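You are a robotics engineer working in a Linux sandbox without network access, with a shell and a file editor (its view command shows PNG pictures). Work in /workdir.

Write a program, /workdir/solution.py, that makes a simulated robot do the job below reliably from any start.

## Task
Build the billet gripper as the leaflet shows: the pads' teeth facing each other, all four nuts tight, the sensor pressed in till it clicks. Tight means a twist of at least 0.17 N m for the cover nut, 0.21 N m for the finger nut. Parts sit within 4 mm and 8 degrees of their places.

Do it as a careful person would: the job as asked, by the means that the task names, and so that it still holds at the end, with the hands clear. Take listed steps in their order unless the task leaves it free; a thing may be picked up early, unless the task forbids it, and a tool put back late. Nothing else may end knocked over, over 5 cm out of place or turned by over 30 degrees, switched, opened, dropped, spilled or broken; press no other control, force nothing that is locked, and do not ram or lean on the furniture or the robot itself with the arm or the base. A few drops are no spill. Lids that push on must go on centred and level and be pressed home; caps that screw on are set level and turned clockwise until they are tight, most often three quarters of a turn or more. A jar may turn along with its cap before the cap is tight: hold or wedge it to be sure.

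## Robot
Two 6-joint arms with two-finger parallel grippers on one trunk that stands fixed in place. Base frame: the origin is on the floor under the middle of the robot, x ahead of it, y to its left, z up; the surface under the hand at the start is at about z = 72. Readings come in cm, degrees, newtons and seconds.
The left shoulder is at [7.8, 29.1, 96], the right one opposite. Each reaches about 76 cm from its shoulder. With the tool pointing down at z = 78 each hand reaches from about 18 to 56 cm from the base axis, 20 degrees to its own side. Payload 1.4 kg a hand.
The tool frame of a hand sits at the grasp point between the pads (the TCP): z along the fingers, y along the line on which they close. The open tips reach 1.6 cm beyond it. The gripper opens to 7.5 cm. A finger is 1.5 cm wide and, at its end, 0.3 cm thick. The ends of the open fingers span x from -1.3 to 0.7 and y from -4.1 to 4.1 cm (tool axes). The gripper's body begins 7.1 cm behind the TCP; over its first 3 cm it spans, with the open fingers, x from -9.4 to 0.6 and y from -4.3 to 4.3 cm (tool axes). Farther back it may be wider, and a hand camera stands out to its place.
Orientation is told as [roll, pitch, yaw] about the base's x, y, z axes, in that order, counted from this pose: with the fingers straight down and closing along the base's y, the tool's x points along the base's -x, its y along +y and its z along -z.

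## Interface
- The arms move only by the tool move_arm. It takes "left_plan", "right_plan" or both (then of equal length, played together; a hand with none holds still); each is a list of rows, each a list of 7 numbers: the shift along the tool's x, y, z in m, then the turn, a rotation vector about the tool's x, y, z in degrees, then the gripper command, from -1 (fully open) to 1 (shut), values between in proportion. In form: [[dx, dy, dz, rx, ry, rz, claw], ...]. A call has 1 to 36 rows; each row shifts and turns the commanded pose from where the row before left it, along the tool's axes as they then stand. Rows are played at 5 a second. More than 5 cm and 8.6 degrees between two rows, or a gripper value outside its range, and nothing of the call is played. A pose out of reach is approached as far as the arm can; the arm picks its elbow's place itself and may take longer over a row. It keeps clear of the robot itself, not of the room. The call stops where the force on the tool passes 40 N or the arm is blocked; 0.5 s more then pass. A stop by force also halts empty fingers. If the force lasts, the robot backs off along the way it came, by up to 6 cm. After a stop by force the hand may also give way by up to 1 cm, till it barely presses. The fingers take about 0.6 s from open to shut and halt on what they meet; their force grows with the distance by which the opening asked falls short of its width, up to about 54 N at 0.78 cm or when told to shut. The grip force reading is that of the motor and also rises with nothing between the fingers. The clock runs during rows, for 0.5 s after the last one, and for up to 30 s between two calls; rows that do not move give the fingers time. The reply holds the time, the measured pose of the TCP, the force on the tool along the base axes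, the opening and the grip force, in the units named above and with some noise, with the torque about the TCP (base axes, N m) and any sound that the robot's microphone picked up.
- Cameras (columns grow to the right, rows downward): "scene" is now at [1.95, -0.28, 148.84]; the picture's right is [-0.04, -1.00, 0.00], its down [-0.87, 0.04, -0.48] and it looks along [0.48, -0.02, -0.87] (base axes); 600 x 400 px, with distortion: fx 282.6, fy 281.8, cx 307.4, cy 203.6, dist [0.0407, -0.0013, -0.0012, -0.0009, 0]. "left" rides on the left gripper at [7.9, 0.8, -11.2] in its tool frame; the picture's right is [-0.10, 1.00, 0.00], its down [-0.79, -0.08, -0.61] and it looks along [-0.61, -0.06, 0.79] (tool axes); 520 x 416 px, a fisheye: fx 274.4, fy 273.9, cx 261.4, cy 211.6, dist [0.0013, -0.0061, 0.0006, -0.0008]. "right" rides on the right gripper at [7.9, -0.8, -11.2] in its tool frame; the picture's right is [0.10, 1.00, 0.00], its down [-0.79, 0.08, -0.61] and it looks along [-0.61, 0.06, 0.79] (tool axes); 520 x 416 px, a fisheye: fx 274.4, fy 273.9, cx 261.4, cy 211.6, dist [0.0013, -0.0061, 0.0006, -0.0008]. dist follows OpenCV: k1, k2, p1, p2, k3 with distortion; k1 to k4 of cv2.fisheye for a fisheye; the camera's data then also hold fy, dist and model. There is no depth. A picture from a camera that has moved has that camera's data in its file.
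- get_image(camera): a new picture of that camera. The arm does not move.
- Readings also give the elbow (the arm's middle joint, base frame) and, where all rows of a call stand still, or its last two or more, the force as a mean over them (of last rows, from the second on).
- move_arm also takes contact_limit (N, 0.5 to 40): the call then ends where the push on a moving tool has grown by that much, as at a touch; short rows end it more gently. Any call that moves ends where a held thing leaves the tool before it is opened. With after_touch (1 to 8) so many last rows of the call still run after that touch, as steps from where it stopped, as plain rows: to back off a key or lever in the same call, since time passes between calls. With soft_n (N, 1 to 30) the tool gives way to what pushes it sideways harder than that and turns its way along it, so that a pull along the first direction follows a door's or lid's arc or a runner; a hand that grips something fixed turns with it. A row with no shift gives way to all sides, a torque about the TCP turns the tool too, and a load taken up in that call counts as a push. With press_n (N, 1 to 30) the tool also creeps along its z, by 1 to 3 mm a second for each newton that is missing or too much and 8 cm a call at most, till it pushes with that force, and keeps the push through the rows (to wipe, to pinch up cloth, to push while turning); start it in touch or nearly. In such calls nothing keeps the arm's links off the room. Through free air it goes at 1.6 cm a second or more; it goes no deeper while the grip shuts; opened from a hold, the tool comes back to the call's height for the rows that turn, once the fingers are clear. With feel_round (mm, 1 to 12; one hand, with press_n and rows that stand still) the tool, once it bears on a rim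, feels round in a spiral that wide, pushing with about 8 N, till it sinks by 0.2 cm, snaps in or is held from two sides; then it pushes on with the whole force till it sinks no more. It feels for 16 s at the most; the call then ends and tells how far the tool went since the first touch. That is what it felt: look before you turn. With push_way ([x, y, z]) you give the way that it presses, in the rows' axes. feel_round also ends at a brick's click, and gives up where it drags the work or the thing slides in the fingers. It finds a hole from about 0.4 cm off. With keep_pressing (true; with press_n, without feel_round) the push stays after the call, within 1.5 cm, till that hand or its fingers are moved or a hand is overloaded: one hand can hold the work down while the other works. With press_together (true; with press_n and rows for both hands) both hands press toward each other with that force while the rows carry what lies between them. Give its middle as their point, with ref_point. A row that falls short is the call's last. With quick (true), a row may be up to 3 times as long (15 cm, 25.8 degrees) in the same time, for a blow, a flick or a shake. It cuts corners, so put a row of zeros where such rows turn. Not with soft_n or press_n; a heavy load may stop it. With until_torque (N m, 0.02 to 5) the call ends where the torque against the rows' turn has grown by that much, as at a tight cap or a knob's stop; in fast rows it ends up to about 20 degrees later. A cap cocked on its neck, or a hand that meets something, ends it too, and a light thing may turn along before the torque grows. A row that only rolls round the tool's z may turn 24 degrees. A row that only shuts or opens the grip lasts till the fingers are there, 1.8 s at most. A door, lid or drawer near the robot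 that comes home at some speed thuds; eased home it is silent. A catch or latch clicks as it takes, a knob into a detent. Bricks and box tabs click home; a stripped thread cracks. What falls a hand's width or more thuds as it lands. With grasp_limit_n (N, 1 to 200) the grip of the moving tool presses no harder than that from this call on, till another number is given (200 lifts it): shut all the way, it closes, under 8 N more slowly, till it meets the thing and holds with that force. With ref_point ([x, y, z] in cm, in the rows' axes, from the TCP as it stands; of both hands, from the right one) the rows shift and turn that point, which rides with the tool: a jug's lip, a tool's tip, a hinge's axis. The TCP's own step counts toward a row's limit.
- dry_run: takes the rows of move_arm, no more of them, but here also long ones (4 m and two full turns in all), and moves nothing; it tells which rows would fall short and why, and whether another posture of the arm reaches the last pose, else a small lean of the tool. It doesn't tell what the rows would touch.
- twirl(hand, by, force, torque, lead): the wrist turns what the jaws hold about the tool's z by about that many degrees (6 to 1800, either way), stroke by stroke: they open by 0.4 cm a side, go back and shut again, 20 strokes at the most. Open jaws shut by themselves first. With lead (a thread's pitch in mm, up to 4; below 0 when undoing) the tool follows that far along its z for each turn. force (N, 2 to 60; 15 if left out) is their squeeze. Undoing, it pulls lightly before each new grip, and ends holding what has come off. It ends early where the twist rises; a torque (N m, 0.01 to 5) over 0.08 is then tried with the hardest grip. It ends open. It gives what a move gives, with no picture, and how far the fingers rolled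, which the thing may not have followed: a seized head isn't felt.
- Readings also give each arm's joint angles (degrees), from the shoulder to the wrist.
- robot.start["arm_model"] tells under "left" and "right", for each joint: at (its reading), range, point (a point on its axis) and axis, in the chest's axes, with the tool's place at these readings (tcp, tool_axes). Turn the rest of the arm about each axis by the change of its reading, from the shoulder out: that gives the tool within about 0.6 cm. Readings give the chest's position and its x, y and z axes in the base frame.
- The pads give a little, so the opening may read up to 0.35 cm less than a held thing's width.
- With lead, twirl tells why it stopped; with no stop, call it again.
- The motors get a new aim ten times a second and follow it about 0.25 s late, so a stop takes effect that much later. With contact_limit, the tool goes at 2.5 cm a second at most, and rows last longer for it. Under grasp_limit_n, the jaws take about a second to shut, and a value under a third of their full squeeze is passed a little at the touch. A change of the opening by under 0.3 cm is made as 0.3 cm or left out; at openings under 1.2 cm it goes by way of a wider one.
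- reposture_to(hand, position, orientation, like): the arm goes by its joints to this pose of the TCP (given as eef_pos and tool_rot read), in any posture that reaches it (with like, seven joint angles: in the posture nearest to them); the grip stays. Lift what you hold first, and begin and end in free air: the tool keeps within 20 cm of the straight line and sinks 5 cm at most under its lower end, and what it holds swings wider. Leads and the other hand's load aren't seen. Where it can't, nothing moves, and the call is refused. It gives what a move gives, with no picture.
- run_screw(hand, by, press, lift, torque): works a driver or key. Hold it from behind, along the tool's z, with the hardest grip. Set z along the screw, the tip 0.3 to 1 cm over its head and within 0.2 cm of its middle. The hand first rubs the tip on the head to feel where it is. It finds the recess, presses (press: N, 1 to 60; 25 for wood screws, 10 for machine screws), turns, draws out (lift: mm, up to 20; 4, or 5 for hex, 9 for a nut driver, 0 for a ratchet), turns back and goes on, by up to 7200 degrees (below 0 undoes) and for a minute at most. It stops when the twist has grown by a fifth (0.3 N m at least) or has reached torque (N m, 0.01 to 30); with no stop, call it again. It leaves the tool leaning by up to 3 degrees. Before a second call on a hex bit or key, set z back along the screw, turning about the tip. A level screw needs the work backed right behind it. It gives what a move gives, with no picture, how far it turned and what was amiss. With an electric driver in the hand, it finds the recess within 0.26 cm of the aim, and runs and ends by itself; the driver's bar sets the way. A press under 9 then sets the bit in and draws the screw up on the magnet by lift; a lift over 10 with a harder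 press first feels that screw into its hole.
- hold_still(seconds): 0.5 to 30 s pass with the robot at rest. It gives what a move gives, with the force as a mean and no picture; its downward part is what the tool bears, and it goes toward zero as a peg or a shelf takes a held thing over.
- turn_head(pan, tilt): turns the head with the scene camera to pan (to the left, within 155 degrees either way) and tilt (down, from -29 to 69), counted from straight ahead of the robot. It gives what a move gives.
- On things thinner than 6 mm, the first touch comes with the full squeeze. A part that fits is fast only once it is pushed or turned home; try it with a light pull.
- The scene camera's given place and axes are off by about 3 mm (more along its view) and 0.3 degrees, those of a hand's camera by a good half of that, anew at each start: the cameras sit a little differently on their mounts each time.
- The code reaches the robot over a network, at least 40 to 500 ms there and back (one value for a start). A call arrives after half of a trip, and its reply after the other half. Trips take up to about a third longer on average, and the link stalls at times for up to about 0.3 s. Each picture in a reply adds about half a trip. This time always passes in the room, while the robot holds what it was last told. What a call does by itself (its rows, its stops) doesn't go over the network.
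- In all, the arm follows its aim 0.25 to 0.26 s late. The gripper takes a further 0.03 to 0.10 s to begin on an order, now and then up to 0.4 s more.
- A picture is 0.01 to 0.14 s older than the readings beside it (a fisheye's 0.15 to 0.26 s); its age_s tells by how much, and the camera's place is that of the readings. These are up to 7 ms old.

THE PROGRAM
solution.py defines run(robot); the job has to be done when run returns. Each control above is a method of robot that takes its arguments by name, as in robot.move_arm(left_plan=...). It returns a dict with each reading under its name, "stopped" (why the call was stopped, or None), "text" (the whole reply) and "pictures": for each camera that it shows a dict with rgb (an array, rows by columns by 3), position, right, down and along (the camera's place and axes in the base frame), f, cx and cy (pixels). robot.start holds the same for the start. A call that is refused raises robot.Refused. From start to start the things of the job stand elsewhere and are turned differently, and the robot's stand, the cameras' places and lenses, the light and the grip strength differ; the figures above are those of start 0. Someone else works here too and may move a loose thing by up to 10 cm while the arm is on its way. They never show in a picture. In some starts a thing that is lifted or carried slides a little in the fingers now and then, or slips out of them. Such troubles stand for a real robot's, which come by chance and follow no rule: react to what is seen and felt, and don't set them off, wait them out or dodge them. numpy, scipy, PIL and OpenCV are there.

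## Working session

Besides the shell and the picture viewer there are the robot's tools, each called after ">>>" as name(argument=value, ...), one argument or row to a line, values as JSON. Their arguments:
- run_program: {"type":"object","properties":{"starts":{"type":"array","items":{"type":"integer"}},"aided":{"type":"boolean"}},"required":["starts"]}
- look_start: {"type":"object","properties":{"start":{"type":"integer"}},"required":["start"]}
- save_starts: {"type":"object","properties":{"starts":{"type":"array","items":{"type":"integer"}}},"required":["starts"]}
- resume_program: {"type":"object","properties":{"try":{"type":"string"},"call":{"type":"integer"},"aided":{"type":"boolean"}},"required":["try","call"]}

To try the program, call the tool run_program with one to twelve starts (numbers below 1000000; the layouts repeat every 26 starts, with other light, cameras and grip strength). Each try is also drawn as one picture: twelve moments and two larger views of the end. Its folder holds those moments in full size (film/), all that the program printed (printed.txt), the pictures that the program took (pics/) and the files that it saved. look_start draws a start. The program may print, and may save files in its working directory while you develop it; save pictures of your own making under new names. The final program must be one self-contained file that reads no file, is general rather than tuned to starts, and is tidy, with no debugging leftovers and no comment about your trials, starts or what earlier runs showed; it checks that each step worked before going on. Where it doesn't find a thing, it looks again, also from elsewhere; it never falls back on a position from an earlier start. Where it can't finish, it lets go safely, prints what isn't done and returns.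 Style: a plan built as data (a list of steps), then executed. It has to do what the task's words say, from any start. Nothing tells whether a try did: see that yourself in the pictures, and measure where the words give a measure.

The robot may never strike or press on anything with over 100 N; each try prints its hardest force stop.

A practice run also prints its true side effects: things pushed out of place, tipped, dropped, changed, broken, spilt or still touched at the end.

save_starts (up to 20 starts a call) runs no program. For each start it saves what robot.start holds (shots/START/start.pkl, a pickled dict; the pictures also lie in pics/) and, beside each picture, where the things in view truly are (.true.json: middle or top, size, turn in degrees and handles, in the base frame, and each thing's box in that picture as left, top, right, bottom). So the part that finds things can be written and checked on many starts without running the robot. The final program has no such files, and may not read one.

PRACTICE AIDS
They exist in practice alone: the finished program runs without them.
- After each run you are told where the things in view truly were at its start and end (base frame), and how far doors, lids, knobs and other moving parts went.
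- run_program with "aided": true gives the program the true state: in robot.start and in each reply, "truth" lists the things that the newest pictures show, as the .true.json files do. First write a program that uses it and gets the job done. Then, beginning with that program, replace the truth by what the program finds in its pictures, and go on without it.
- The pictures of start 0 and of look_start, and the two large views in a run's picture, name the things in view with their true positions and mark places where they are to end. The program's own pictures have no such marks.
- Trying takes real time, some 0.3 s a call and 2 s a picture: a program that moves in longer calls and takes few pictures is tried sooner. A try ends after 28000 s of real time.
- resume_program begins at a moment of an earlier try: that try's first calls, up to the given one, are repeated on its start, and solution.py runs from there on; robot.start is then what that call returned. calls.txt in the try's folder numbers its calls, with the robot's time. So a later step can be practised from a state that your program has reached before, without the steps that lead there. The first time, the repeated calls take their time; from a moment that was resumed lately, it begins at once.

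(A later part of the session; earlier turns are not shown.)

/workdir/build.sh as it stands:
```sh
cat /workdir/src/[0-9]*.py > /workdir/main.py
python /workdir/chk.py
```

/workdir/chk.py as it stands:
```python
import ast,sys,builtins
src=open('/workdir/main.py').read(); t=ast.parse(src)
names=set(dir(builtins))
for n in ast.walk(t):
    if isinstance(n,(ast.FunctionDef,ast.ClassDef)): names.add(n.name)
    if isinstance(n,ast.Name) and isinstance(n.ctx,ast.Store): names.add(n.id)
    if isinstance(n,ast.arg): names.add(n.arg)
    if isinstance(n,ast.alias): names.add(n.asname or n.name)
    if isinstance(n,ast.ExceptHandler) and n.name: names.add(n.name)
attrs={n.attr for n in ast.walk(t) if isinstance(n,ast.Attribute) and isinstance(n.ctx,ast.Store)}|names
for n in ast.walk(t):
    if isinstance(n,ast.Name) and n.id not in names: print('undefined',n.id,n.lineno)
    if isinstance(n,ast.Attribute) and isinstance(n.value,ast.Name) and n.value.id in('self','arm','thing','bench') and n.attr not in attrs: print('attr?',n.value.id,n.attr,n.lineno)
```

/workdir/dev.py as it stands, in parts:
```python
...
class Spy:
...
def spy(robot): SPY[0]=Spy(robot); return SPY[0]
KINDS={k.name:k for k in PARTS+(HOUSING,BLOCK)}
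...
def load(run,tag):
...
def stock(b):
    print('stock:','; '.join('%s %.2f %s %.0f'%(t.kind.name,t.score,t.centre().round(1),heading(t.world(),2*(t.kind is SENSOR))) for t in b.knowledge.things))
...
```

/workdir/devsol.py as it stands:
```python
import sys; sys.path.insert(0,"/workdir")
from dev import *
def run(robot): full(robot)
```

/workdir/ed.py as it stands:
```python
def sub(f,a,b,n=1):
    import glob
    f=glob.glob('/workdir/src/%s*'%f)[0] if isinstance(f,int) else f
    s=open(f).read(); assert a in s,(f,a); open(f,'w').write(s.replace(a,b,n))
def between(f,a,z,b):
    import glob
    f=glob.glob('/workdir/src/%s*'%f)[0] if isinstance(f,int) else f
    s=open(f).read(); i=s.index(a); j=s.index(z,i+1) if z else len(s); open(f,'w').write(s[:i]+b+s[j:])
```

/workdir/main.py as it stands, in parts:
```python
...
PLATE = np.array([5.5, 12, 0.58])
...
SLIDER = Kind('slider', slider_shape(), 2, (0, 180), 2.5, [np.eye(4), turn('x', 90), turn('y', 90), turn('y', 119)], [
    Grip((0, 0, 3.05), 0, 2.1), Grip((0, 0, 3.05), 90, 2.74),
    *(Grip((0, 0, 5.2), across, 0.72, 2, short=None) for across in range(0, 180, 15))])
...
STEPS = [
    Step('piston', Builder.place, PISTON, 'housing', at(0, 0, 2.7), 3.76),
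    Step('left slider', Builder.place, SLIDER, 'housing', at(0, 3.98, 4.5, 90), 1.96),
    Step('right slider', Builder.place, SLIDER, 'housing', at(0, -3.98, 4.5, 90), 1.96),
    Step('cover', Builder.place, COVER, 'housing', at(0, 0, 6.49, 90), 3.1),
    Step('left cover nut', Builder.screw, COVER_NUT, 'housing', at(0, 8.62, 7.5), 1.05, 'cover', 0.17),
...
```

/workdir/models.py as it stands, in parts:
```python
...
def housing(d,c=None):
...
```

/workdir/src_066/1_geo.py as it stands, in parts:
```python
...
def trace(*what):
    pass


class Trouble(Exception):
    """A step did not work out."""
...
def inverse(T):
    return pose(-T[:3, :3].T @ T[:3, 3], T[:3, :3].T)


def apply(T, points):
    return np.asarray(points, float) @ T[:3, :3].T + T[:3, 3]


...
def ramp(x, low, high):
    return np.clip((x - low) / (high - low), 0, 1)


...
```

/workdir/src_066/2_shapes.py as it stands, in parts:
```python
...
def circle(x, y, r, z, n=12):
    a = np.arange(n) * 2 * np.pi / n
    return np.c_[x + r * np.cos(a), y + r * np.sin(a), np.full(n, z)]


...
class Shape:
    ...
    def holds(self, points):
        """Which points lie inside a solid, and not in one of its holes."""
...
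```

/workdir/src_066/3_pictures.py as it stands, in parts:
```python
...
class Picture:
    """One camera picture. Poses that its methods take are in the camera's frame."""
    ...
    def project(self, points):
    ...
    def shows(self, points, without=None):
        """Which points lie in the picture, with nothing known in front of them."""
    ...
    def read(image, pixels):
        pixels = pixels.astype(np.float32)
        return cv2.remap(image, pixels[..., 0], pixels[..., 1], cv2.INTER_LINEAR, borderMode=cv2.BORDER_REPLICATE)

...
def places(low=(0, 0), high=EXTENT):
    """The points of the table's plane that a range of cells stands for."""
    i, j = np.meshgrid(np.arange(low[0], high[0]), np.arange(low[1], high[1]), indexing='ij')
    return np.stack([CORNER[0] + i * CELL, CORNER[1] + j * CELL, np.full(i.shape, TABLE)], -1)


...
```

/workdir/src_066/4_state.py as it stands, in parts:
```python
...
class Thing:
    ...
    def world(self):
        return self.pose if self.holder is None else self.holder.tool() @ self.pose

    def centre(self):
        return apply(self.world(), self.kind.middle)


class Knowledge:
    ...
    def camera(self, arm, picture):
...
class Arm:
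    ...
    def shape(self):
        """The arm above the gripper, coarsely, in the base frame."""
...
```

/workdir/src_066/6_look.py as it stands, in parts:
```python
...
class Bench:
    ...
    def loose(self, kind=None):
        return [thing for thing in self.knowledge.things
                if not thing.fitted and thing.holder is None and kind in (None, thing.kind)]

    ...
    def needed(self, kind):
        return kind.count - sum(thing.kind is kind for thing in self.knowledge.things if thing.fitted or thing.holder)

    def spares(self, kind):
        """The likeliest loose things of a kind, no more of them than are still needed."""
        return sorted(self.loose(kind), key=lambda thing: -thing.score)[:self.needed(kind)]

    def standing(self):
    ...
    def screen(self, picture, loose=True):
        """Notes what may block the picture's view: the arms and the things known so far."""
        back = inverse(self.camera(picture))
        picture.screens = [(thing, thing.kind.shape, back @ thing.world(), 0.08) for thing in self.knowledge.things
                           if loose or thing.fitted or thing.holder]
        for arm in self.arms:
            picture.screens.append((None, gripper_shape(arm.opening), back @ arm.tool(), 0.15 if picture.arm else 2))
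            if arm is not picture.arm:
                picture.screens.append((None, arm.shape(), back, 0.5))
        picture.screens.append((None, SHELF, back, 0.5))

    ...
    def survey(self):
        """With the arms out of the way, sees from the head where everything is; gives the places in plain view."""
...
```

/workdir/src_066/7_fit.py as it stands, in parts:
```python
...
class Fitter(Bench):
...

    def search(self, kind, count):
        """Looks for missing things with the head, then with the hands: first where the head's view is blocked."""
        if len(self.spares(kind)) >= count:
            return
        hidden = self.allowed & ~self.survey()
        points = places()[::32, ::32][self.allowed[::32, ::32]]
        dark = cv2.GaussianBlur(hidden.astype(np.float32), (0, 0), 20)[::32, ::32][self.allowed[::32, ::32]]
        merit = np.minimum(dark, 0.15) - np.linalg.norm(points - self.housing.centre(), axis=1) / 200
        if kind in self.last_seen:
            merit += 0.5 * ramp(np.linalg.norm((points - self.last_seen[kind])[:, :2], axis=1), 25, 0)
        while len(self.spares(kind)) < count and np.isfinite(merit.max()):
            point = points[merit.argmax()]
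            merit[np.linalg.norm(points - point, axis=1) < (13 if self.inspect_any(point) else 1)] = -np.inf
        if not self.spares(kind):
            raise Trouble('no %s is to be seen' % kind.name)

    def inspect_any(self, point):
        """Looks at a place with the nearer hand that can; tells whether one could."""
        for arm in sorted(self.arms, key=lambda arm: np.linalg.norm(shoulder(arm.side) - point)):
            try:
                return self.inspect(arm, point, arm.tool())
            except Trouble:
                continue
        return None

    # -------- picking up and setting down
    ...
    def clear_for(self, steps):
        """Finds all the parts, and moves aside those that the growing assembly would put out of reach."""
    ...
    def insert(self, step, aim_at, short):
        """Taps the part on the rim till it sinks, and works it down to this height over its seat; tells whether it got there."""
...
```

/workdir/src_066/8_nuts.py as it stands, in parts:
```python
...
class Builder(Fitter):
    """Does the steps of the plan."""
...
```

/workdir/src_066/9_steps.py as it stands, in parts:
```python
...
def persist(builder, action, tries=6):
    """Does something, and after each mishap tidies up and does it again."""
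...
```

```bash
cd /workdir && sed -n '1,149p' src/3_pict*; ls runs/067_start42/pics | head -8; cat runs/067_start42/pics/250_right.json | head -c 900
```

```text
# ---------------------------------------------------------------- pictures

class Picture:
    """One camera picture. Poses that its methods take are in the camera's frame."""

    def __init__(self, data):
        u, _, v = np.linalg.svd(np.array([data['right'], data['down'], data['along']], float).T)
        self.told = pose(data['position'], u @ v)
        self.focal = np.array([data['f'], data.get('fy', data['f'])])
        self.centre = np.array([data['cx'], data['cy']])
        self.dist, self.fisheye = np.array(data['dist'], float), data['model'] == 'fisheye'
        self.rgb = np.asarray(data['rgb'])[..., :3].astype(np.float32)
        self.light = cv2.GaussianBlur(128 * (self.rgb / 128) ** 1.8, (0, 0), 0.6)
        self.screens = []

    def project(self, points):
        k = self.dist
        if self.fisheye:
            r = np.hypot(points[..., 0], points[..., 1])
            t = np.arctan2(r, points[..., 2])
            bent = t * np.polyval([*k[3::-1], 1], t * t)
            return self.centre + self.focal * points[..., :2] * (bent / np.maximum(r, 1e-9))[..., None]
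        x, y = np.moveaxis(points[..., :2] / np.maximum(points[..., 2:], 1e-3), -1, 0)
        r = np.minimum(x * x + y * y, 9)
        radial = np.polyval([k[4], k[1], k[0], 1], r)
        return self.centre + self.focal * np.stack([x * radial + 2 * k[2] * x * y + k[3] * (r + 2 * x * x),
                                                    y * radial + 2 * k[3] * x * y + k[2] * (r + 2 * y * y)], -1)

    def shows(self, points, without=None):
        """Which points lie in the picture, with nothing known in front of them."""
        pixels = self.project(points)
        seen = ((pixels > 3) & (pixels < np.array(self.rgb.shape[1::-1]) - 4)).all(1) & (points[:, 2] > 1)
        if self.fisheye:
            seen &= np.linalg.norm(pixels - self.centre, axis=1) < 272
        for owner, shape, T, grow in self.screens:
            if owner is None or owner is not without:
                back = inverse(T)
                seen[seen] = ~shape.hides(apply(back, points[seen]), back[:3, 3], grow)
        return seen

    @staticmethod
    def read(image, pixels):
        pixels = pixels.astype(np.float32)
        return cv2.remap(image, pixels[..., 0], pixels[..., 1], cv2.INTER_LINEAR, borderMode=cv2.BORDER_REPLICATE)

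    def outline(self, shape, T, owner=None):
        """The visible edge points of a shape, their pixels, their normals and their weights."""
        eye = inverse(T)[:3, 3]
        points, tangents = shape.edges(eye)
        seen = ~shape.hides(points, eye)
        view = eye - shape.points
        seen[:len(view)] &= (view * shape.faces[:, :3]).sum(1) * (view * shape.faces[:, 3:]).sum(1) <= 0
        seen[seen] = self.shows(apply(T, points[seen]), owner)
        points, tangents = points[seen], tangents[seen]
        pixels = self.project(apply(T, points))
        along = (self.project(apply(T, points + 0.01 * tangents)) - pixels) * 100
        length = np.maximum(np.linalg.norm(along, axis=1), 1e-9)
        return points, pixels, np.c_[-along[:, 1], along[:, 0]] / length[:, None], np.minimum(length * shape.step / 3, 1)

    def crossings(self, pixels, normals, reach):
        """Offsets and strengths of the picture's edges along each normal."""
        steps = np.arange(-reach - 0.5, reach + 0.75, 0.5)
        spots = pixels[:, None] + steps[None, :, None] * normals[:, None]
        side = np.c_[normals[:, 1], -normals[:, 0]][:, None]
        left, middle, right = (self.read(self.light, spots + k * side) for k in (-1, 0, 1))
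        profile = (left + middle + right) / 3
        level = cv2.blur(profile.mean(2), (13, 1))[:, 1:-1] + 30

        def contrast(change):
            grey = change.mean(2, keepdims=True)
            return np.sqrt(grey[..., 0] ** 2 + 2 * ((change - grey) ** 2).sum(2)) / level

        g = np.maximum(contrast(profile[:, 2:] - profile[:, :-2]) - 0.35 * contrast((right - left)[:, 1:-1]), 0)
        a, b, c = g[:, :-2], g[:, 1:-1], g[:, 2:]
        offsets = steps[2:-2] + 0.25 * np.clip((a - c) / np.minimum(a - 2 * b + c, -1e-9), -1, 1)
        return offsets, np.where((b >= a) & (b > c) & (b > 0.012), b * b / (b * b + 0.04 ** 2), 0)

    def motion(self, T, points, pixels):
        """How the pixels move for each small twist of the shape."""
        return np.stack([self.project(apply(T @ twist(e * 1e-4), points)) - pixels for e in np.eye(6)], -1) * 1e4

    def fit(self, shape, expected, doubt, start=None, owner=None, widths=(2.5, 1.5, 1, 0.7, 0.7)):
        """Draws the shape's edges onto the picture's; gives the pose, what the picture tells and how well it fits."""
        T, prior = expected if start is None else start, np.linalg.inv(doubt)
        for width in widths:
            points, pixels, normals, weights = self.outline(shape, T, owner)
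            if weights.sum() < 3:
                return Fit(T, np.zeros((6, 6)), 0.0, 0.0)
            offsets, strengths = self.crossings(pixels, normals, np.ceil(2.5 * width + 1))
            J = np.einsum('nij,ni->nj', self.motion(T, points, pixels), normals)
            away, step = untwist(inverse(expected) @ T), np.zeros(6)
            for _ in range(4):
                pull = strengths * np.exp(-0.5 * ((offsets - (J @ step)[:, None]) / width) ** 2)
                total = pull.sum(1)
                target = (pull * offsets).sum(1) / np.maximum(total, 1e-9)
                support = weights * total / (total + 0.25)
                told = J.T @ (J * support[:, None]) / width ** 2
                step = np.linalg.solve(told + prior, J.T @ (support * target) / width ** 2 - prior @ away)
            T = T @ twist(step)
        return Fit(T, told, support.sum() / weights.sum(), weights.sum())

    def slide(self, shape, T, reach, owner=None):
        """Swings the shape about the camera to where its edges match best, within so many pixels."""
        points, pixels, normals, weights = self.outline(shape, T, owner)
        if weights.sum() < 3:
            return T
        grey = self.light.mean(2, keepdims=True)
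        layers = np.concatenate([grey, 1.41 * (self.light - grey)], 2)
        gx, gy = (cv2.Sobel(layers, cv2.CV_32F, *order) / (8 * (grey + 30)) for order in ((1, 0), (0, 1)))
        xx, xy, yy = (gx * gx).sum(2), (gx * gy).sum(2), (gy * gy).sum(2)
        grain = cv2.GaussianBlur(np.stack([xx - yy, 2 * xy], -1) / (xx + yy + 0.035 ** 2)[..., None], (0, 0), 1.5)
        grain = np.pad(grain, ((reach, reach), (reach, reach), (0, 0)))
        cells = np.round(pixels[:, ::-1]).astype(int)
        low, high = cells.min(0), cells.max(0) + 1
        stencil = np.zeros((*(high - low), 2), np.float32)
        nx, ny = normals.T
        np.add.at(stencil, tuple((cells - low).T), np.c_[nx * nx - ny * ny, 2 * nx * ny] * weights[:, None])
        match = cv2.matchTemplate(grain[low[0]:high[0] + 2 * reach, low[1]:high[1] + 2 * reach], stencil, cv2.TM_CCORR)
        centre = apply(T, points.mean(0))[None]
        swing = np.linalg.pinv(self.motion(np.eye(4), centre, self.project(centre))[0, :, 3:])
        return twist(np.r_[0, 0, 0, swing @ (np.array(cv2.minMaxLoc(match)[3]) - reach)]) @ T


Fit = namedtuple('Fit', 'pose told quality amount')
Find = namedtuple('Find', 'score kind pose')

CELL = 0.25
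CORNER, EXTENT = np.array([-15.0, -95.0]), np.array([480, 760])


def cells(points, size=CELL):
    return (np.asarray(points)[..., :2] - CORNER) / size


def places(low=(0, 0), high=EXTENT):
    """The points of the table's plane that a range of cells stands for."""
    i, j = np.meshgrid(np.arange(low[0], high[0]), np.arange(low[1], high[1]), indexing='ij')
    return np.stack([CORNER[0] + i * CELL, CORNER[1] + j * CELL, np.full(i.shape, TABLE)], -1)


def fill(image, spots, value):
    cv2.fillConvexPoly(image, cv2.convexHull(np.round(spots[:, ::-1] * 16).astype(np.int32)), value, shift=4)


def disc(radius):
    return cv2.getStructuringElement(cv2.MORPH_ELLIPSE, (2 * radius + 1, 2 * radius + 1))


000_left.json
000_left.png
000_right.json
000_right.png
000_scene.json
000_scene.png
001_left.json
001_left.png
{"position": [11.85, -40.18, 94.66], "right": [0.6729, 0.7397, -0.0041], "down": [0.6664, -0.6039, 0.4373], "along": [0.321, -0.297, -0.8993], "f": 274.4, "cx": 261.4, "cy": 211.6, "fy": 273.9, "dist": [0.0013, -0.0061, 0.0006, -0.0008], "model": "fisheye", "age_s": 0.215}
```

```bash
cd /workdir && python - <<'E'
import json,glob,numpy as np
for s in sorted(int(x.split('/')[1]) for x in glob.glob('shots/*') if x.split('/')[1].isdigit()):
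    T={}
    for f in glob.glob('shots/%d/pics/*.true.json'%s):
        d=json.load(open(f)); d=d if isinstance(d,list) else d.get('things',d)
        for t in d: T[(t['name'],tuple(t.get('centre',t.get('middle',[0]))))]=t
    H=[t for t in T.values() if 'housing' in t['name']]
    if s in (16,42): print(s,[(k[0],k[1]) for k in T if any(w in k[0] for w in('slider','housing','block','stop'))])
E
cat shots/42/pics/000_scene.true.json | head -c 700; ls shots | wc -l
```

```text
16 [('jaw slider', (17.2, -57.7, 74.8)), ('jaw slider', (59.6, -42.5, 74.8))]
42 [('jaw slider', (17.2, -57.7, 74.8)), ('jaw slider', (59.6, -42.5, 74.8))]
{"time_s": 0.0, "things": [{"name": "wedge piston", "centre": [52.3, -17.1, 75.4], "size": [2.5, 2.5, 6.8], "yaw": 143.0, "tilt": 0, "foot_top_z": [72.0, 78.8], "box": [256, 194, 265, 209]}, {"name": "cover plate", "centre": [75.2, -12.7, 72.5], "size": [20.0, 5.6, 1.0], "yaw": 9.0, "tilt": 0, "foot_top_z": [72.0, 73.0]}, {"name": "jaw slider", "centre": [17.2, -57.7, 74.8], "size": [4.9, 2.5, 5.6], "yaw": 42.0, "tilt": 0, "foot_top_z": [72.0, 77.6]}, {"name": "gripper finger", "centre": [64.2, 3.9, 72.8], "size": [2.8, 11.1, 1.7], "yaw": -145.0, "tilt": 0, "foot_top_z": [72.0, 73.7]}, {"name": "toothed pad", "centre": [41.9, -58.7, 72.8], "size": [3.0, 3.4, 1.6], "yaw": -71.0, "tilt": 0, "f27
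```

```bash
cd /workdir && cat > t37.py <<'E'
from dev import *
import json
from PIL import Image
main.trace=lambda *a:None
def pic(run,name,arm):
    d=json.load(open('runs/%s/pics/%s.json'%(run,name))); d['rgb']=np.array(Image.open('runs/%s/pics/%s.png'%(run,name)))
    p=Picture(d); p.arm=arm; return p
if __name__=='__main__':
  ims=[]
  for tag,name in (('t214','250_right'),('t221','258_right'),('t221','256_scene')):
    b=load('067_start42',tag); a=[x for x in b.arms if x.name=='right'][0] if 'right' in name else None
    p=pic('067_start42',name,a); b.screen(p,loose=False); c=b.camera(p)
    P=places()[::3,::3].reshape(-1,3); Q=apply(inverse(c),P); ok=p.shows(Q); u=p.project(Q[ok])
    im=np.clip(255*(p.rgb[:,:,::-1]/255*1.3)**.8,0,255).astype(np.uint8); im=cv2.resize(im,None,fx=1.2,fy=1.2)
    for x in u*1.2: cv2.circle(im,(int(x[0]),int(x[1])),0,(0,0,255),-1)
    ims.append(cv2.copyMakeBorder(im,0,500-im.shape[0],0,0,0))
  cv2.imwrite('v.png',np.hstack(ims))
E
python t37.py
```

```text
(no output)
```

View /workdir/v.png

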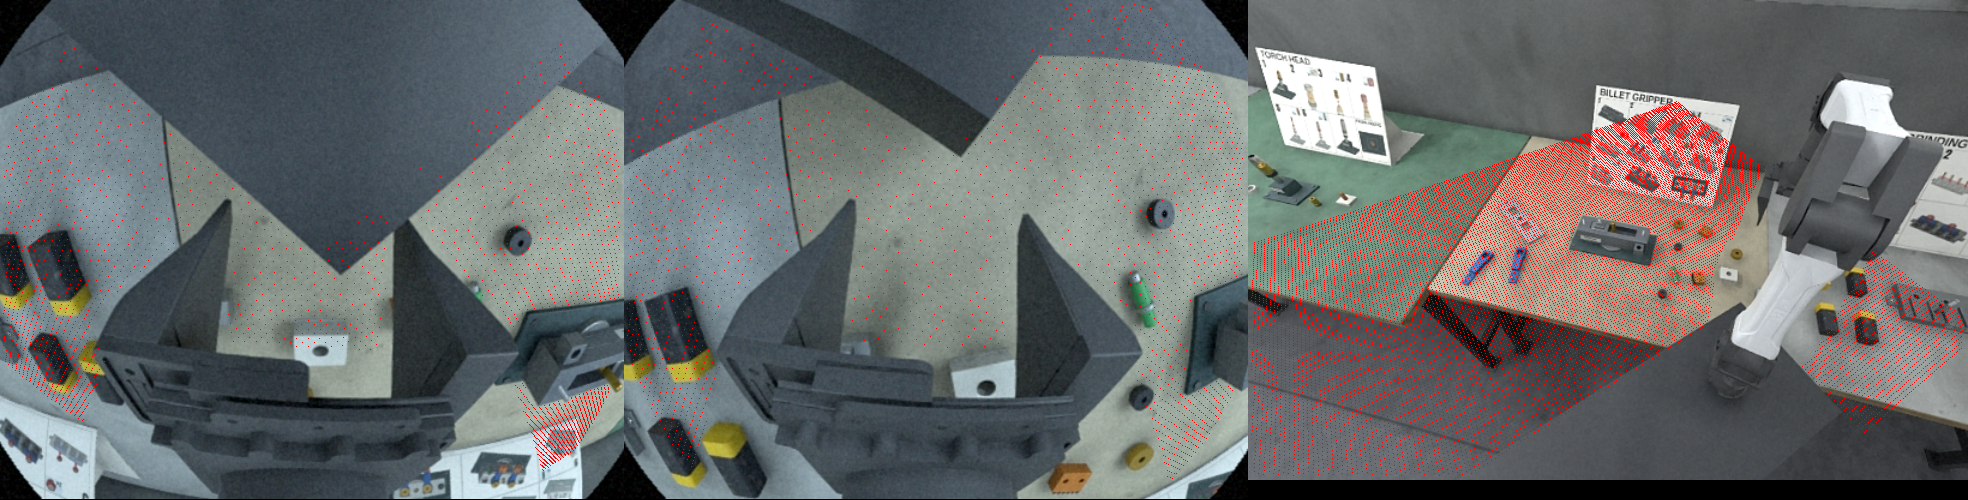

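```bash
cd /workdir && cat > e1.py <<'E'
from ed import *
sub(6,"picture.screens.append((None, SHELF, back, 0.5))","picture.screens.append((None, SHELF, back, 1.8))")
sub(6,"""        return sorted(self.loose(kind), key=lambda thing: -thing.score)[:self.needed(kind)]
""","""        return sorted(self.loose(kind), key=lambda thing: -thing.credit())[:self.needed(kind)]

    def sure(self, kind):
        \"\"\"The spare things of a kind that have been seen well.\"\"\"
        return [thing for thing in self.spares(kind) if thing.credit() > 0.58]
""")
between(7,"    def search(self, kind, count):","    def inspect_any(",'''    def search(self, kind, count):
        """Looks for missing things with the head, then with the hands: first at doubtful finds and where the head's view is blocked."""
        if len(self.sure(kind)) >= count:
            return
        hidden = self.allowed & ~self.survey()
        for thing in self.loose(kind):
            if len(self.sure(kind)) < count and thing in self.loose() and thing not in self.sure(kind):
                self.inspect_any(thing.centre())
        points = places()[::20, ::20][self.allowed[::20, ::20]]
        dark = cv2.GaussianBlur(hidden.astype(np.float32), (0, 0), 20)[::20, ::20][self.allowed[::20, ::20]]
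        merit = np.minimum(dark, 0.25) - np.linalg.norm(points - self.housing.centre(), axis=1) / 200
        merit[SHELF.holds(points + 10 * UP)] = -np.inf
        if kind in self.last_seen:
            merit += 0.5 * ramp(np.linalg.norm((points - self.last_seen[kind])[:, :2], axis=1), 25, 0)
        while len(self.sure(kind)) < count and np.isfinite(merit.max()):
            point = points[merit.argmax()]
            picture, distance = self.inspect_any(point), np.linalg.norm(points - point, axis=1)
            trace('search', kind.name, point, bool(picture), [(t.centre().round(), round(t.score, 2)) for t in self.loose(kind)])
            shown = picture and np.all([picture.shows(apply(inverse(self.camera(picture)), points + off))
                                        for off in circle(0, 0, 2.5, 1, 4)], 0)
            merit[(distance < 6) | (distance < 12) & bool(picture) & shown if picture else distance < 1] = -np.inf
        if not self.spares(kind):
            raise Trouble('no %s is to be seen' % kind.name)

''')
E
grep -n "class Thing" -A28 src/4_state*; grep -n "def holds" -A8 src/2_shapes*; grep -n "def circle" -A5 src/*; cat ed.py
```

```text
4:class Thing:
5-    """One thing. While a hand holds it, its pose is counted in that hand's tool frame."""
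6-
7-    def __init__(self, kind, T, slot):
8-        self.kind, self.pose, self.slot, self.missed = kind, T, slot, []
9-        self.holder, self.fitted, self.verified, self.score, self.step = None, False, False, 1.0, None
10-
11-    def world(self):
12-        return self.pose if self.holder is None else self.holder.tool() @ self.pose
13-
14-    def centre(self):
15-        return apply(self.world(), self.kind.middle)
16-
17-
18-class Knowledge:
19-    """A Kalman filter over the errors of the arms and cameras and the poses of the things."""
20-
21-    # Per arm: joint offsets, sag under load, backlash, errors that pass with the posture, camera mount, arm mount.
22-    OFFSET, SAG, PLAY, PASSING, MOUNT, BASE = (slice(k, k + 6) for k in range(0, 36, 6))
23-    ARM_MEANS = np.array([[0] * 6, [0, 0.045, 0.025, 0.28, 0.42, 0.1], [-0.17, 0, 0, 0, 0, 0], [0] * 6, [0] * 6,
24-                          [0, 0.06, -0.19, 0.001, -0.01, 0]])
25-    ARM_SIGMAS = np.array([[0.2, 0.3, 0.25, 0.4, 0.3, 2], [0, 0.02, 0.02, 0.1, 0.12, 0.05],
26-                           [0.05, 0.02, 0.02, 0.03, 0.03, 0.03], [0.085, 0.045, 0.055, 0.08, 0.095, 0.06],
27-                           [0.13, 0.13, 0.3, 0.003, 0.003, 0.003], [0.2, 0.2, 0.12, 0.002, 0.004, 0]])
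28-    # An offset of the wrist or the elbow comes with other offsets, and a shift of the arm, that make up for it at the tips.
29-    LINKED = np.array([[0, 0.2, -0.28, 2.6, 0, 0, 0.94, 0.05, -0.18], [0.52, 0, 0, 0, 1.6, 0, 0, -0.15, 0],
30-                       [0, -0.14, 0.4, 0, 0, 0, 0.2, -0.08, 0.04]])
31-    HEAD = slice(72, 78)
32-    SIZE = 78 + 6 * 24
86:    def holds(self, points):
87-        """Which points lie inside a solid, and not in one of its holes."""
88-        inside = np.zeros(len(points), bool)
89-        for solid in self.solids:
90-            within = (points @ solid.planes[:, :3].T + solid.planes[:, 3] < 0).all(1)
91-            for corners, _ in solid.marks:
92-                within &= ((points < corners.min(0)) | (points > corners.max(0)))[:, :2].any(1)
93-            inside |= within
94-        return inside
src/2_shapes.py:7:def circle(x, y, r, z, n=12):
src/2_shapes.py-8-    a = np.arange(n) * 2 * np.pi / n
src/2_shapes.py-9-    return np.c_[x + r * np.cos(a), y + r * np.sin(a), np.full(n, z)]
src/2_shapes.py-10-
src/2_shapes.py-11-
src/2_shapes.py-12-def square(x0, x1, y0, y1, z):
def sub(f,a,b,n=1):
    import glob
    f=glob.glob('/workdir/src/%s*'%f)[0] if isinstance(f,int) else f
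    s=open(f).read(); assert a in s,(f,a); open(f,'w').write(s.replace(a,b,n))
def between(f,a,z,b):
    import glob
    f=glob.glob('/workdir/src/%s*'%f)[0] if isinstance(f,int) else f
    s=open(f).read(); i=s.index(a); j=s.index(z,i+1) if z else len(s); open(f,'w').write(s[:i]+b+s[j:])
```

```bash
cd /workdir && python - <<'E'
s=open('e1.py').read()
a=s.index("            shown = picture and"); b=s.index("        if not self.spares(kind):\n            raise")
s=s[:a]+'''            done = distance < (6 if picture else 1)
            if picture:
                back = inverse(self.camera(picture))
                done |= (distance < 12) & np.all([picture.shows(apply(back, points + off)) for off in circle(0, 0, 2.5, 1, 4)], 0)
            merit[done] = -np.inf
'''+s[b:]
s+='''
sub(4,"""        return apply(self.world(), self.kind.middle)
""","""        return apply(self.world(), self.kind.middle)

    def credit(self):
        \\"\\"\\"How well it matched when last seen; a close look counts for more.\\"\\"\\"
        return self.score + 0.06 * self.verified
""")
'''
open('e1.py','w').write(s)
E
python e1.py && sh build.sh && grep -n "score" src/[6-9]* | cut -c1-170 && cat > solution.py <<'E'
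import sys; sys.path.insert(0,"/workdir")
from dev import *
def run(robot):
    robot=spy(robot); QUIET.update(KINDS)
    b=Builder(robot); persist(b,b.get_ready); persist(b,lambda:b.clear_for(STEPS)); stock(b)
    for i in range(3): persist(b,lambda:STEPS[i].action(b,STEPS[i])); print('done',i,robot.calls)
E
cat > solution.py <<'E'
import sys; sys.path.insert(0,"/workdir")
from dev import *
import dev
def run(robot):
    t=dev.trace
    main.trace=lambda w,*a: t(w,*a) if w in('search','carry','shove','trouble') else None
    robot=spy(robot); QUIET.update(KINDS)
    f=Spy.__getattr__
    b=Builder(robot); persist(b,b.get_ready); stock(b); persist(b,lambda:b.clear_for(STEPS)); stock(b)
    b.inspect_any(b.spares(SLIDER)[-1].centre()); stock(b)
E
```

```text
src/6_look.py:49:                and (thing.fitted or thing.score > 0.58 and self.needed(thing.kind) or thing in self.spares(thing.kind))]
src/6_look.py:139:                 for find in view.find(kinds, inside & (deck > 0), kinds if picture.arm else ()) if find.score > 0.55]
src/6_look.py:162:            elif find.score < 0.45 or len(self.knowledge.things) >= 23 or not picture.arm and any(
src/6_look.py:167:            thing.score = find.score
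src/6_look.py:206:            if finds and finds[0].score > 0.5:
src/7_fit.py:176:            trace('search', kind.name, point, bool(picture), [(t.centre().round(), round(t.score, 2)) for t in self.loose(kind)])
```

>>> run_program(
  starts=[42,16,68],
  aided=true,
)

```text
start 42: the program ran to its end; ended at 169 s after 65 calls; force stops 0; side effects: none; picture: runs/069_start42/film.png
truly, at the start (base frame, cm): wedge piston middle [52.3, -17.1, 75.4], turned 143.0 degrees; cover plate middle [75.2, -12.7, 72.5], turned 9.0 degrees; jaw slider middle [17.2, -57.7, 74.8], turned 42.0 degrees; gripper finger middle [64.2, 3.9, 72.8], turned -145.0 degrees; toothed pad middle [41.9, -58.7, 72.8], turned -71.0 degrees; jaw slider middle [59.6, -42.5, 74.8], turned -138.0 degrees; gripper finger middle [59.5, -5.9, 72.8], turned -125.0 degrees; toothed pad middle [21.5, -40.6, 72.8], turned 89.0 degrees; cover nut middle [31.4, -35.3, 72.7], turned -50.0 degrees; finger nut middle [48.3, -53.4, 72.7], turned 92.0 degrees; cover nut middle [41.5, -48.2, 72.7], turned 95.0 degrees; finger nut middle [31.0, -60.8, 72.7], turned 155.0 degrees; jaw sensor middle [34.4, -41.6, 72.8], turned -115.0 degrees; short billet middle [5.2, -65.3, 73.6], turned -132.0 degrees; short billet middle [14.4, -74.5, 73.6], turned 43.0 degrees
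truly, at the end (base frame, cm): wedge piston middle [52.3, -17.1, 75.4], turned 143.0 degrees; cover plate middle [75.2, -12.7, 72.5], turned 9.0 degrees; jaw slider middle [17.2, -57.7, 74.8], turned 42.0 degrees; gripper finger middle [64.2, 3.9, 72.8], turned -145.0 degrees; toothed pad middle [41.9, -58.7, 72.8], turned -71.0 degrees; jaw slider middle [59.6, -42.5, 74.8], turned -138.0 degrees; gripper finger middle [59.5, -5.9, 72.8], turned -125.0 degrees; toothed pad middle [21.5, -40.6, 72.8], turned 89.0 degrees; cover nut middle [31.4, -35.3, 72.7], turned -50.0 degrees; finger nut middle [48.3, -53.4, 72.7], turned 92.0 degrees; cover nut middle [41.5, -48.2, 72.7], turned 95.0 degrees; finger nut middle [31.0, -60.8, 72.7], turned 155.0 degrees; jaw sensor middle [34.4, -41.6, 72.8], turned -115.0 degrees; short billet middle [5.2, -65.3, 73.6], turned -132.0 degrees; short billet middle [14.4, -74.5, 73.6], turned 43.0 degrees; short billet middle [-0.8, -71.3, 73.6], turned -139.0 degrees
stock: housing 1.00 [ 52.9 -32.9  76.3] -45; finger nut 0.86 [ 47.9 -52.8  72.7] 0; pad 0.85 [ 41.5 -58.1  72.7] -70; cover 0.85 [ 74.7 -12.1  72.4] 9; piston 0.85 [ 52.  -16.5  75.3] 0; cover nut 0.84 [ 30.9 -34.7  72.6] 0; cover nut 0.82 [ 41.1 -47.5  72.6] 0; pad 0.78 [ 21.1 -40.4  72.7] -91; finger nut 0.75 [ 30.6 -60.3  72.7] 0; finger 0.73 [59.2 -5.2 72.8] -125; finger 0.72 [63.9  4.4 72.8] -145; sensor 0.70 [ 33.8 -41.   72.8] 157; slider 0.62 [ 59.3 -41.9  74.7] 51; block 0.49 [ 26.3 -53.5  73. ] 148
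#49 search slider [ 55. -35.  72.] True [(array([ 60., -42.,  75.]), np.float64(0.61))]
#51 search slider [ 50. -30.  72.] True [(array([ 60., -42.,  75.]), np.float64(0.61))]
#53 search slider [ 50. -40.  72.] True [(array([ 60., -42.,  75.]), np.float64(0.72))]
#55 search slider [ 60. -30.  72.] True [(array([ 60., -42.,  75.]), np.float64(0.71))]
#57 search slider [ 45. -35.  72.] True [(array([ 60., -42.,  75.]), np.float64(0.71))]
#59 search slider [ 65. -25.  72.] True [(array([ 60., -42.,  75.]), np.float64(0.71))]
#61 search slider [ 25. -45.  72.] True [(array([ 60., -42.,  75.]), np.float64(0.71))]
#63 search slider [ 30. -55.  72.] True [(array([ 60., -42.,  75.]), np.float64(0.71)), (array([ 17., -58.,  75.]), np.float64(0.61))]
stock: housing 1.00 [ 52.8 -32.9  76.3] -45; finger nut 0.87 [ 48.2 -53.3  72.7] 0; pad 0.85 [ 41.8 -58.6  72.8] -68; cover 0.82 [ 75.2 -12.5  72.5] 9; piston 0.77 [ 52.3 -16.9  75.4] 0; cover nut 0.55 [ 31.  -35.5  72.7] 0; cover nut 0.88 [ 41.4 -48.   72.7] 0; pad 0.88 [ 21.2 -40.4  72.8] 90; finger nut 0.86 [ 30.9 -60.7  72.7] 0; finger 0.74 [59.6 -5.6 72.8] -125; finger 0.73 [64.2  4.1 72.8] -145; sensor 0.70 [ 34.7 -41.7  72.8] -25; slider 0.71 [ 59.7 -42.2  74.8] 43; block 0.86 [ 26.6 -53.5  73. ] 135; cover nut 0.49 [ 57.8 -44.2  72.7] 0; slider 0.61 [ 17.  -57.6  74.8] 42
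stock: housing 1.00 [ 52.8 -32.9  76.3] -45; finger nut 0.87 [ 48.2 -53.3  72.7] 0; pad 0.85 [ 41.8 -58.6  72.8] -68; cover 0.82 [ 75.2 -12.5  72.5] 9; piston 0.77 [ 52.3 -16.9  75.4] 0; cover nut 0.55 [ 31.  -35.5  72.7] 0; cover nut 0.88 [ 41.4 -48.   72.7] 0; pad 0.88 [ 21.2 -40.4  72.8] 90; finger nut 0.86 [ 30.9 -60.7  72.7] 0; finger 0.74 [59.6 -5.6 72.8] -125; finger 0.73 [64.2  4.1 72.8] -145; sensor 0.70 [ 34.7 -41.7  72.8] -25; slider 0.71 [ 59.7 -42.2  74.8] 43; block 0.70 [ 26.6 -53.5  73. ] 135; cover nut 0.49 [ 57.8 -44.2  72.7] 0; slider 0.60 [ 17.1 -57.6  74.8] 42

start 16: the program ran to its end; ended at 164 s after 65 calls; force stops 0; side effects: none; picture: runs/069_start16/film.png
truly, at the start (base frame, cm): wedge piston middle [52.3, -17.1, 75.4], turned 143.0 degrees; cover plate middle [75.2, -12.7, 72.5], turned 9.0 degrees; jaw slider middle [17.2, -57.7, 74.8], turned 42.0 degrees; gripper finger middle [64.2, 3.9, 72.8], turned -145.0 degrees; toothed pad middle [41.9, -58.7, 72.8], turned -71.0 degrees; jaw slider middle [59.6, -42.5, 74.8], turned -138.0 degrees; gripper finger middle [59.5, -5.9, 72.8], turned -125.0 degrees; toothed pad middle [21.5, -40.6, 72.8], turned 89.0 degrees; cover nut middle [31.4, -35.3, 72.7], turned -50.0 degrees; finger nut middle [48.3, -53.4, 72.7], turned 92.0 degrees; cover nut middle [41.5, -48.2, 72.7], turned 95.0 degrees; finger nut middle [31.0, -60.8, 72.7], turned 155.0 degrees; jaw sensor middle [34.4, -41.6, 72.8], turned -115.0 degrees
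truly, at the end (base frame, cm): wedge piston middle [52.3, -17.1, 75.4], turned 143.0 degrees; cover plate middle [75.2, -12.7, 72.5], turned 9.0 degrees; jaw slider middle [17.2, -57.7, 74.8], turned 42.0 degrees; gripper finger middle [64.2, 3.9, 72.8], turned -145.0 degrees; toothed pad middle [41.9, -58.7, 72.8], turned -71.0 degrees; jaw slider middle [59.6, -42.5, 74.8], turned -138.0 degrees; gripper finger middle [59.5, -5.9, 72.8], turned -125.0 degrees; toothed pad middle [21.5, -40.6, 72.8], turned 89.0 degrees; cover nut middle [31.4, -35.3, 72.7], turned -50.0 degrees; finger nut middle [48.3, -53.4, 72.7], turned 92.0 degrees; cover nut middle [41.5, -48.2, 72.7], turned 95.0 degrees; finger nut middle [31.0, -60.8, 72.7], turned 155.0 degrees; jaw sensor middle [34.4, -41.6, 72.8], turned -115.0 degrees; short billet middle [5.2, -65.3, 73.6], turned -132.0 degrees; short billet middle [14.4, -74.5, 73.6], turned 43.0 degrees; short billet middle [-0.8, -71.3, 73.6], turned -139.0 degrees
ock 0.55 [ 26.6 -53.8  73. ] 127; slider 0.49 [ 80.2 -40.8  74.7] 152
#47 search slider [ 55. -35.  72.] True [(array([ 60., -42.,  75.]), np.float64(0.74)), (array([ 83., -41.,  75.]), np.float64(0.39))]
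#49 search slider [ 50. -30.  72.] True [(array([ 60., -42.,  75.]), np.float64(0.74)), (array([ 83., -41.,  75.]), np.float64(0.39))]
#51 search slider [ 50. -40.  72.] True [(array([ 60., -42.,  75.]), np.float64(0.7)), (array([ 83., -41.,  75.]), np.float64(0.39))]
#53 search slider [ 60. -30.  72.] True [(array([ 60., -42.,  75.]), np.float64(0.7)), (array([ 83., -41.,  75.]), np.float64(0.39))]
#55 search slider [ 45. -35.  72.] True [(array([ 60., -42.,  75.]), np.float64(0.7)), (array([ 83., -41.,  75.]), np.float64(0.39))]
#57 search slider [ 55. -25.  72.] True [(array([ 60., -42.,  75.]), np.float64(0.7)), (array([ 83., -41.,  75.]), np.float64(0.39))]
#59 search slider [ 65. -35.  72.] True [(array([ 60., -43.,  75.]), np.float64(0.69)), (array([ 83., -41.,  75.]), np.float64(0.39))]
#61 search slider [ 25. -45.  72.] True [(array([ 60., -43.,  75.]), np.float64(0.69)), (array([ 83., -41.,  75.]), np.float64(0.39))]
#63 search slider [ 30. -55.  72.] True [(array([ 60., -43.,  75.]), np.float64(0.69)), (array([ 83., -41.,  75.]), np.float64(0.39)), (array([ 17., -58.,  75.]), np.float64(0.58))]
stock: housing 1.00 [ 52.9 -33.1  76.3] -45; finger nut 0.85 [ 48.3 -53.3  72.7] 0; cover 0.84 [ 75.1 -12.6  72.5] 9; pad 0.83 [ 41.9 -58.7  72.8] -72; cover nut 0.77 [ 31.3 -35.2  72.7] 0; cover nut 0.87 [ 41.5 -48.2  72.7] 0; piston 0.81 [ 52.3 -17.   75.4] 0; finger nut 0.86 [ 30.9 -60.9  72.7] 0; pad 0.88 [ 21.3 -40.6  72.8] 89; finger 0.70 [59.4 -5.7 72.8] -123; finger 0.70 [64.1  3.9 72.8] -144; sensor 0.65 [ 34.8 -41.8  72.8] -28; slider 0.69 [ 59.7 -42.5  74.8] 42; block 0.87 [ 26.6 -53.6  73. ] 135; slider 0.39 [ 83.1 -41.1  74.8] 153; slider 0.58 [ 16.7 -57.9  74.8] 38
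stock: housing 1.00 [ 52.9 -33.1  76.3] -45; finger nut 0.85 [ 48.3 -53.3  72.7] 0; cover 0.84 [ 75.1 -12.6  72.5] 9; pad 0.83 [ 41.9 -58.7  72.8] -72; cover nut 0.77 [ 31.3 -35.2  72.7] 0; cover nut 0.87 [ 41.5 -48.2  72.7] 0; piston 0.81 [ 52.3 -17.   75.4] 0; finger nut 0.86 [ 30.9 -60.9  72.7] 0; pad 0.88 [ 21.3 -40.6  72.8] 89; finger 0.70 [59.4 -5.7 72.8] -123; finger 0.70 [64.1  3.9 72.8] -144; sensor 0.65 [ 34.8 -41.8  72.8] -28; slider 0.69 [ 59.7 -42.5  74.8] 42; block 0.76 [ 26.6 -53.6  73. ] 135; slider 0.39 [ 83.1 -41.1  74.8] 153; slider 0.64 [ 17.  -57.9  74.8] 42

start 68: the program ran to its end; ended at 206 s after 79 calls; force stops 0; side effects: none; picture: runs/069_start68/film.png
truly, at the start (base frame, cm): wedge piston middle [52.3, -17.0, 75.4], turned 143.0 degrees; cover plate middle [75.2, -12.7, 72.5], turned 9.0 degrees; jaw slider middle [17.2, -57.7, 74.8], turned 42.0 degrees; gripper finger middle [64.2, 3.9, 72.8], turned -145.0 degrees; toothed pad middle [41.9, -58.7, 72.8], turned -70.0 degrees; jaw slider middle [59.6, -42.5, 74.8], turned -138.0 degrees; gripper finger middle [59.5, -5.8, 72.8], turned -125.0 degrees; toothed pad middle [21.5, -40.6, 72.8], turned 89.0 degrees; cover nut middle [31.4, -35.2, 72.7], turned -50.0 degrees; finger nut middle [48.3, -53.4, 72.7], turned 92.0 degrees; cover nut middle [41.6, -48.2, 72.7], turned 95.0 degrees; finger nut middle [31.0, -60.8, 72.7], turned 155.0 degrees; jaw sensor middle [34.4, -41.6, 72.8], turned -115.0 degrees
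truly, at the end (base frame, cm): wedge piston middle [52.3, -17.0, 75.4], turned 143.0 degrees; cover plate middle [75.2, -12.7, 72.5], turned 9.0 degrees; jaw slider middle [17.2, -57.7, 74.8], turned 42.0 degrees; gripper finger middle [64.2, 3.9, 72.8], turned -145.0 degrees; toothed pad middle [41.9, -58.7, 72.8], turned -70.0 degrees; jaw slider middle [59.6, -42.5, 74.8], turned -138.0 degrees; gripper finger middle [59.5, -5.8, 72.8], turned -125.0 degrees; toothed pad middle [15.7, -40.0, 72.8], turned 88.0 degrees; cover nut middle [31.4, -35.2, 72.7], turned -50.0 degrees; finger nut middle [48.3, -53.4, 72.7], turned 92.0 degrees; cover nut middle [41.6, -48.2, 72.7], turned 95.0 degrees; finger nut middle [31.0, -60.8, 72.7], turned 155.0 degrees; jaw sensor middle [34.4, -41.6, 72.8], turned -115.0 degrees; short billet middle [5.2, -65.3, 73.6], turned -132.0 degrees; short billet middle [14.4, -74.5, 73.6], turned 43.0 degrees; short billet middle [-0.8, -71.3, 73.6], turned -139.0 degrees
, -42.,  75.]), np.float64(0.63))]
#49 search slider [ 50. -30.  72.] True [(array([ 60., -42.,  75.]), np.float64(0.63))]
#51 search slider [ 50. -40.  72.] True [(array([ 60., -42.,  75.]), np.float64(0.67))]
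#53 search slider [ 60. -30.  72.] True [(array([ 60., -43.,  75.]), np.float64(0.69))]
#55 search slider [ 45. -35.  72.] True [(array([ 60., -43.,  75.]), np.float64(0.69))]
#57 search slider [ 55. -25.  72.] True [(array([ 60., -43.,  75.]), np.float64(0.69))]
#59 search slider [ 65. -25.  72.] True [(array([ 60., -43.,  75.]), np.float64(0.69))]
#61 search slider [ 25. -45.  72.] True [(array([ 60., -43.,  75.]), np.float64(0.69))]
#63 search slider [ 65. -40.  72.] True [(array([ 60., -42.,  75.]), np.float64(0.69))]
#65 search slider [ 30. -55.  72.] True [(array([ 60., -42.,  75.]), np.float64(0.69))]
#67 search slider [ 20. -35.  72.] True [(array([ 60., -42.,  75.]), np.float64(0.69))]
#69 search slider [ 20. -20.  72.] True [(array([ 60., -42.,  75.]), np.float64(0.69))]
#71 search slider [ 35. -65.  72.] True [(array([ 60., -42.,  75.]), np.float64(0.69))]
#73 search slider [ 15. -30.  72.] True [(array([ 60., -42.,  75.]), np.float64(0.69))]
#75 search slider [ 15. -40.  72.] True [(array([ 60., -42.,  75.]), np.float64(0.69))]
#77 search slider [ 20. -60.  72.] True [(array([ 60., -42.,  75.]), np.float64(0.69)), (array([ 17., -58.,  75.]), np.float64(0.61))]
stock: housing 1.00 [ 53.  -33.   76.4] -45; finger nut 0.87 [ 48.4 -53.3  72.7] 0; pad 0.85 [ 42.1 -58.7  72.8] -71; cover 0.79 [ 75.4 -12.5  72.5] 9; finger nut 0.85 [ 31.3 -60.9  72.7] 0; cover nut 0.79 [ 31.3 -35.2  72.7] 0; piston 0.81 [ 52.5 -17.   75.4] 0; cover nut 0.74 [ 41.6 -48.1  72.7] 0; finger 0.72 [59.6 -5.8 72.8] -124; finger 0.72 [64.3  3.9 72.8] -145; sensor 0.71 [ 34.4 -41.5  72.8] 154; slider 0.69 [ 59.8 -42.4  74.8] 43; block 0.89 [ 26.6 -53.6  73.1] 135; pad 0.76 [ 15.5 -39.9  72.8] 88; slider 0.61 [ 17.3 -57.7  74.8] 41
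stock: housing 1.00 [ 53.  -33.   76.4] -45; finger nut 0.87 [ 48.4 -53.3  72.7] 0; pad 0.85 [ 42.1 -58.7  72.8] -71; cover 0.79 [ 75.4 -12.5  72.5] 9; finger nut 0.85 [ 31.3 -60.9  72.7] 0; cover nut 0.79 [ 31.3 -35.2  72.7] 0; piston 0.81 [ 52.5 -17.   75.4] 0; cover nut 0.74 [ 41.6 -48.1  72.7] 0; finger 0.72 [59.6 -5.8 72.8] -124; finger 0.72 [64.3  3.9 72.8] -145; sensor 0.71 [ 34.4 -41.5  72.8] 154; slider 0.69 [ 59.8 -42.4  74.8] 43; block 0.89 [ 26.6 -53.6  73.1] 135; pad 0.76 [ 15.5 -39.9  72.8] 88; slider 0.58 [ 17.2 -57.8  74.8] 42
```

```bash
cd /workdir && cat > e1.py <<'E'
from ed import *
sub(7,"""        hidden = self.allowed & ~self.survey()
""","""        bare = self.allowed & (np.abs(apply(inverse(self.housing.pose), places()))[..., :2] > PLATE[:2]).any(2)
        hidden = bare & ~self.survey()
""")
sub(7,"""        points = places()[::20, ::20][self.allowed[::20, ::20]]
        dark = cv2.GaussianBlur(hidden.astype(np.float32), (0, 0), 20)[::20, ::20][self.allowed[::20, ::20]]
""","""        points = places()[::20, ::20][bare[::20, ::20]]
        dark = cv2.GaussianBlur(hidden.astype(np.float32), (0, 0), 20)[::20, ::20][bare[::20, ::20]]
""")
sub(7,"[(t.centre().round(), round(t.score, 2)) for t in self.loose(kind)])","np.array([t.score for t in self.loose(kind)]))")
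E
python e1.py && sh build.sh && grep -n "^PLATE\|PLATE =" src/* && cp devsol.py solution.py
```

```text
src/2_shapes.py:107:PLATE = np.array([5.5, 12, 0.58])
```

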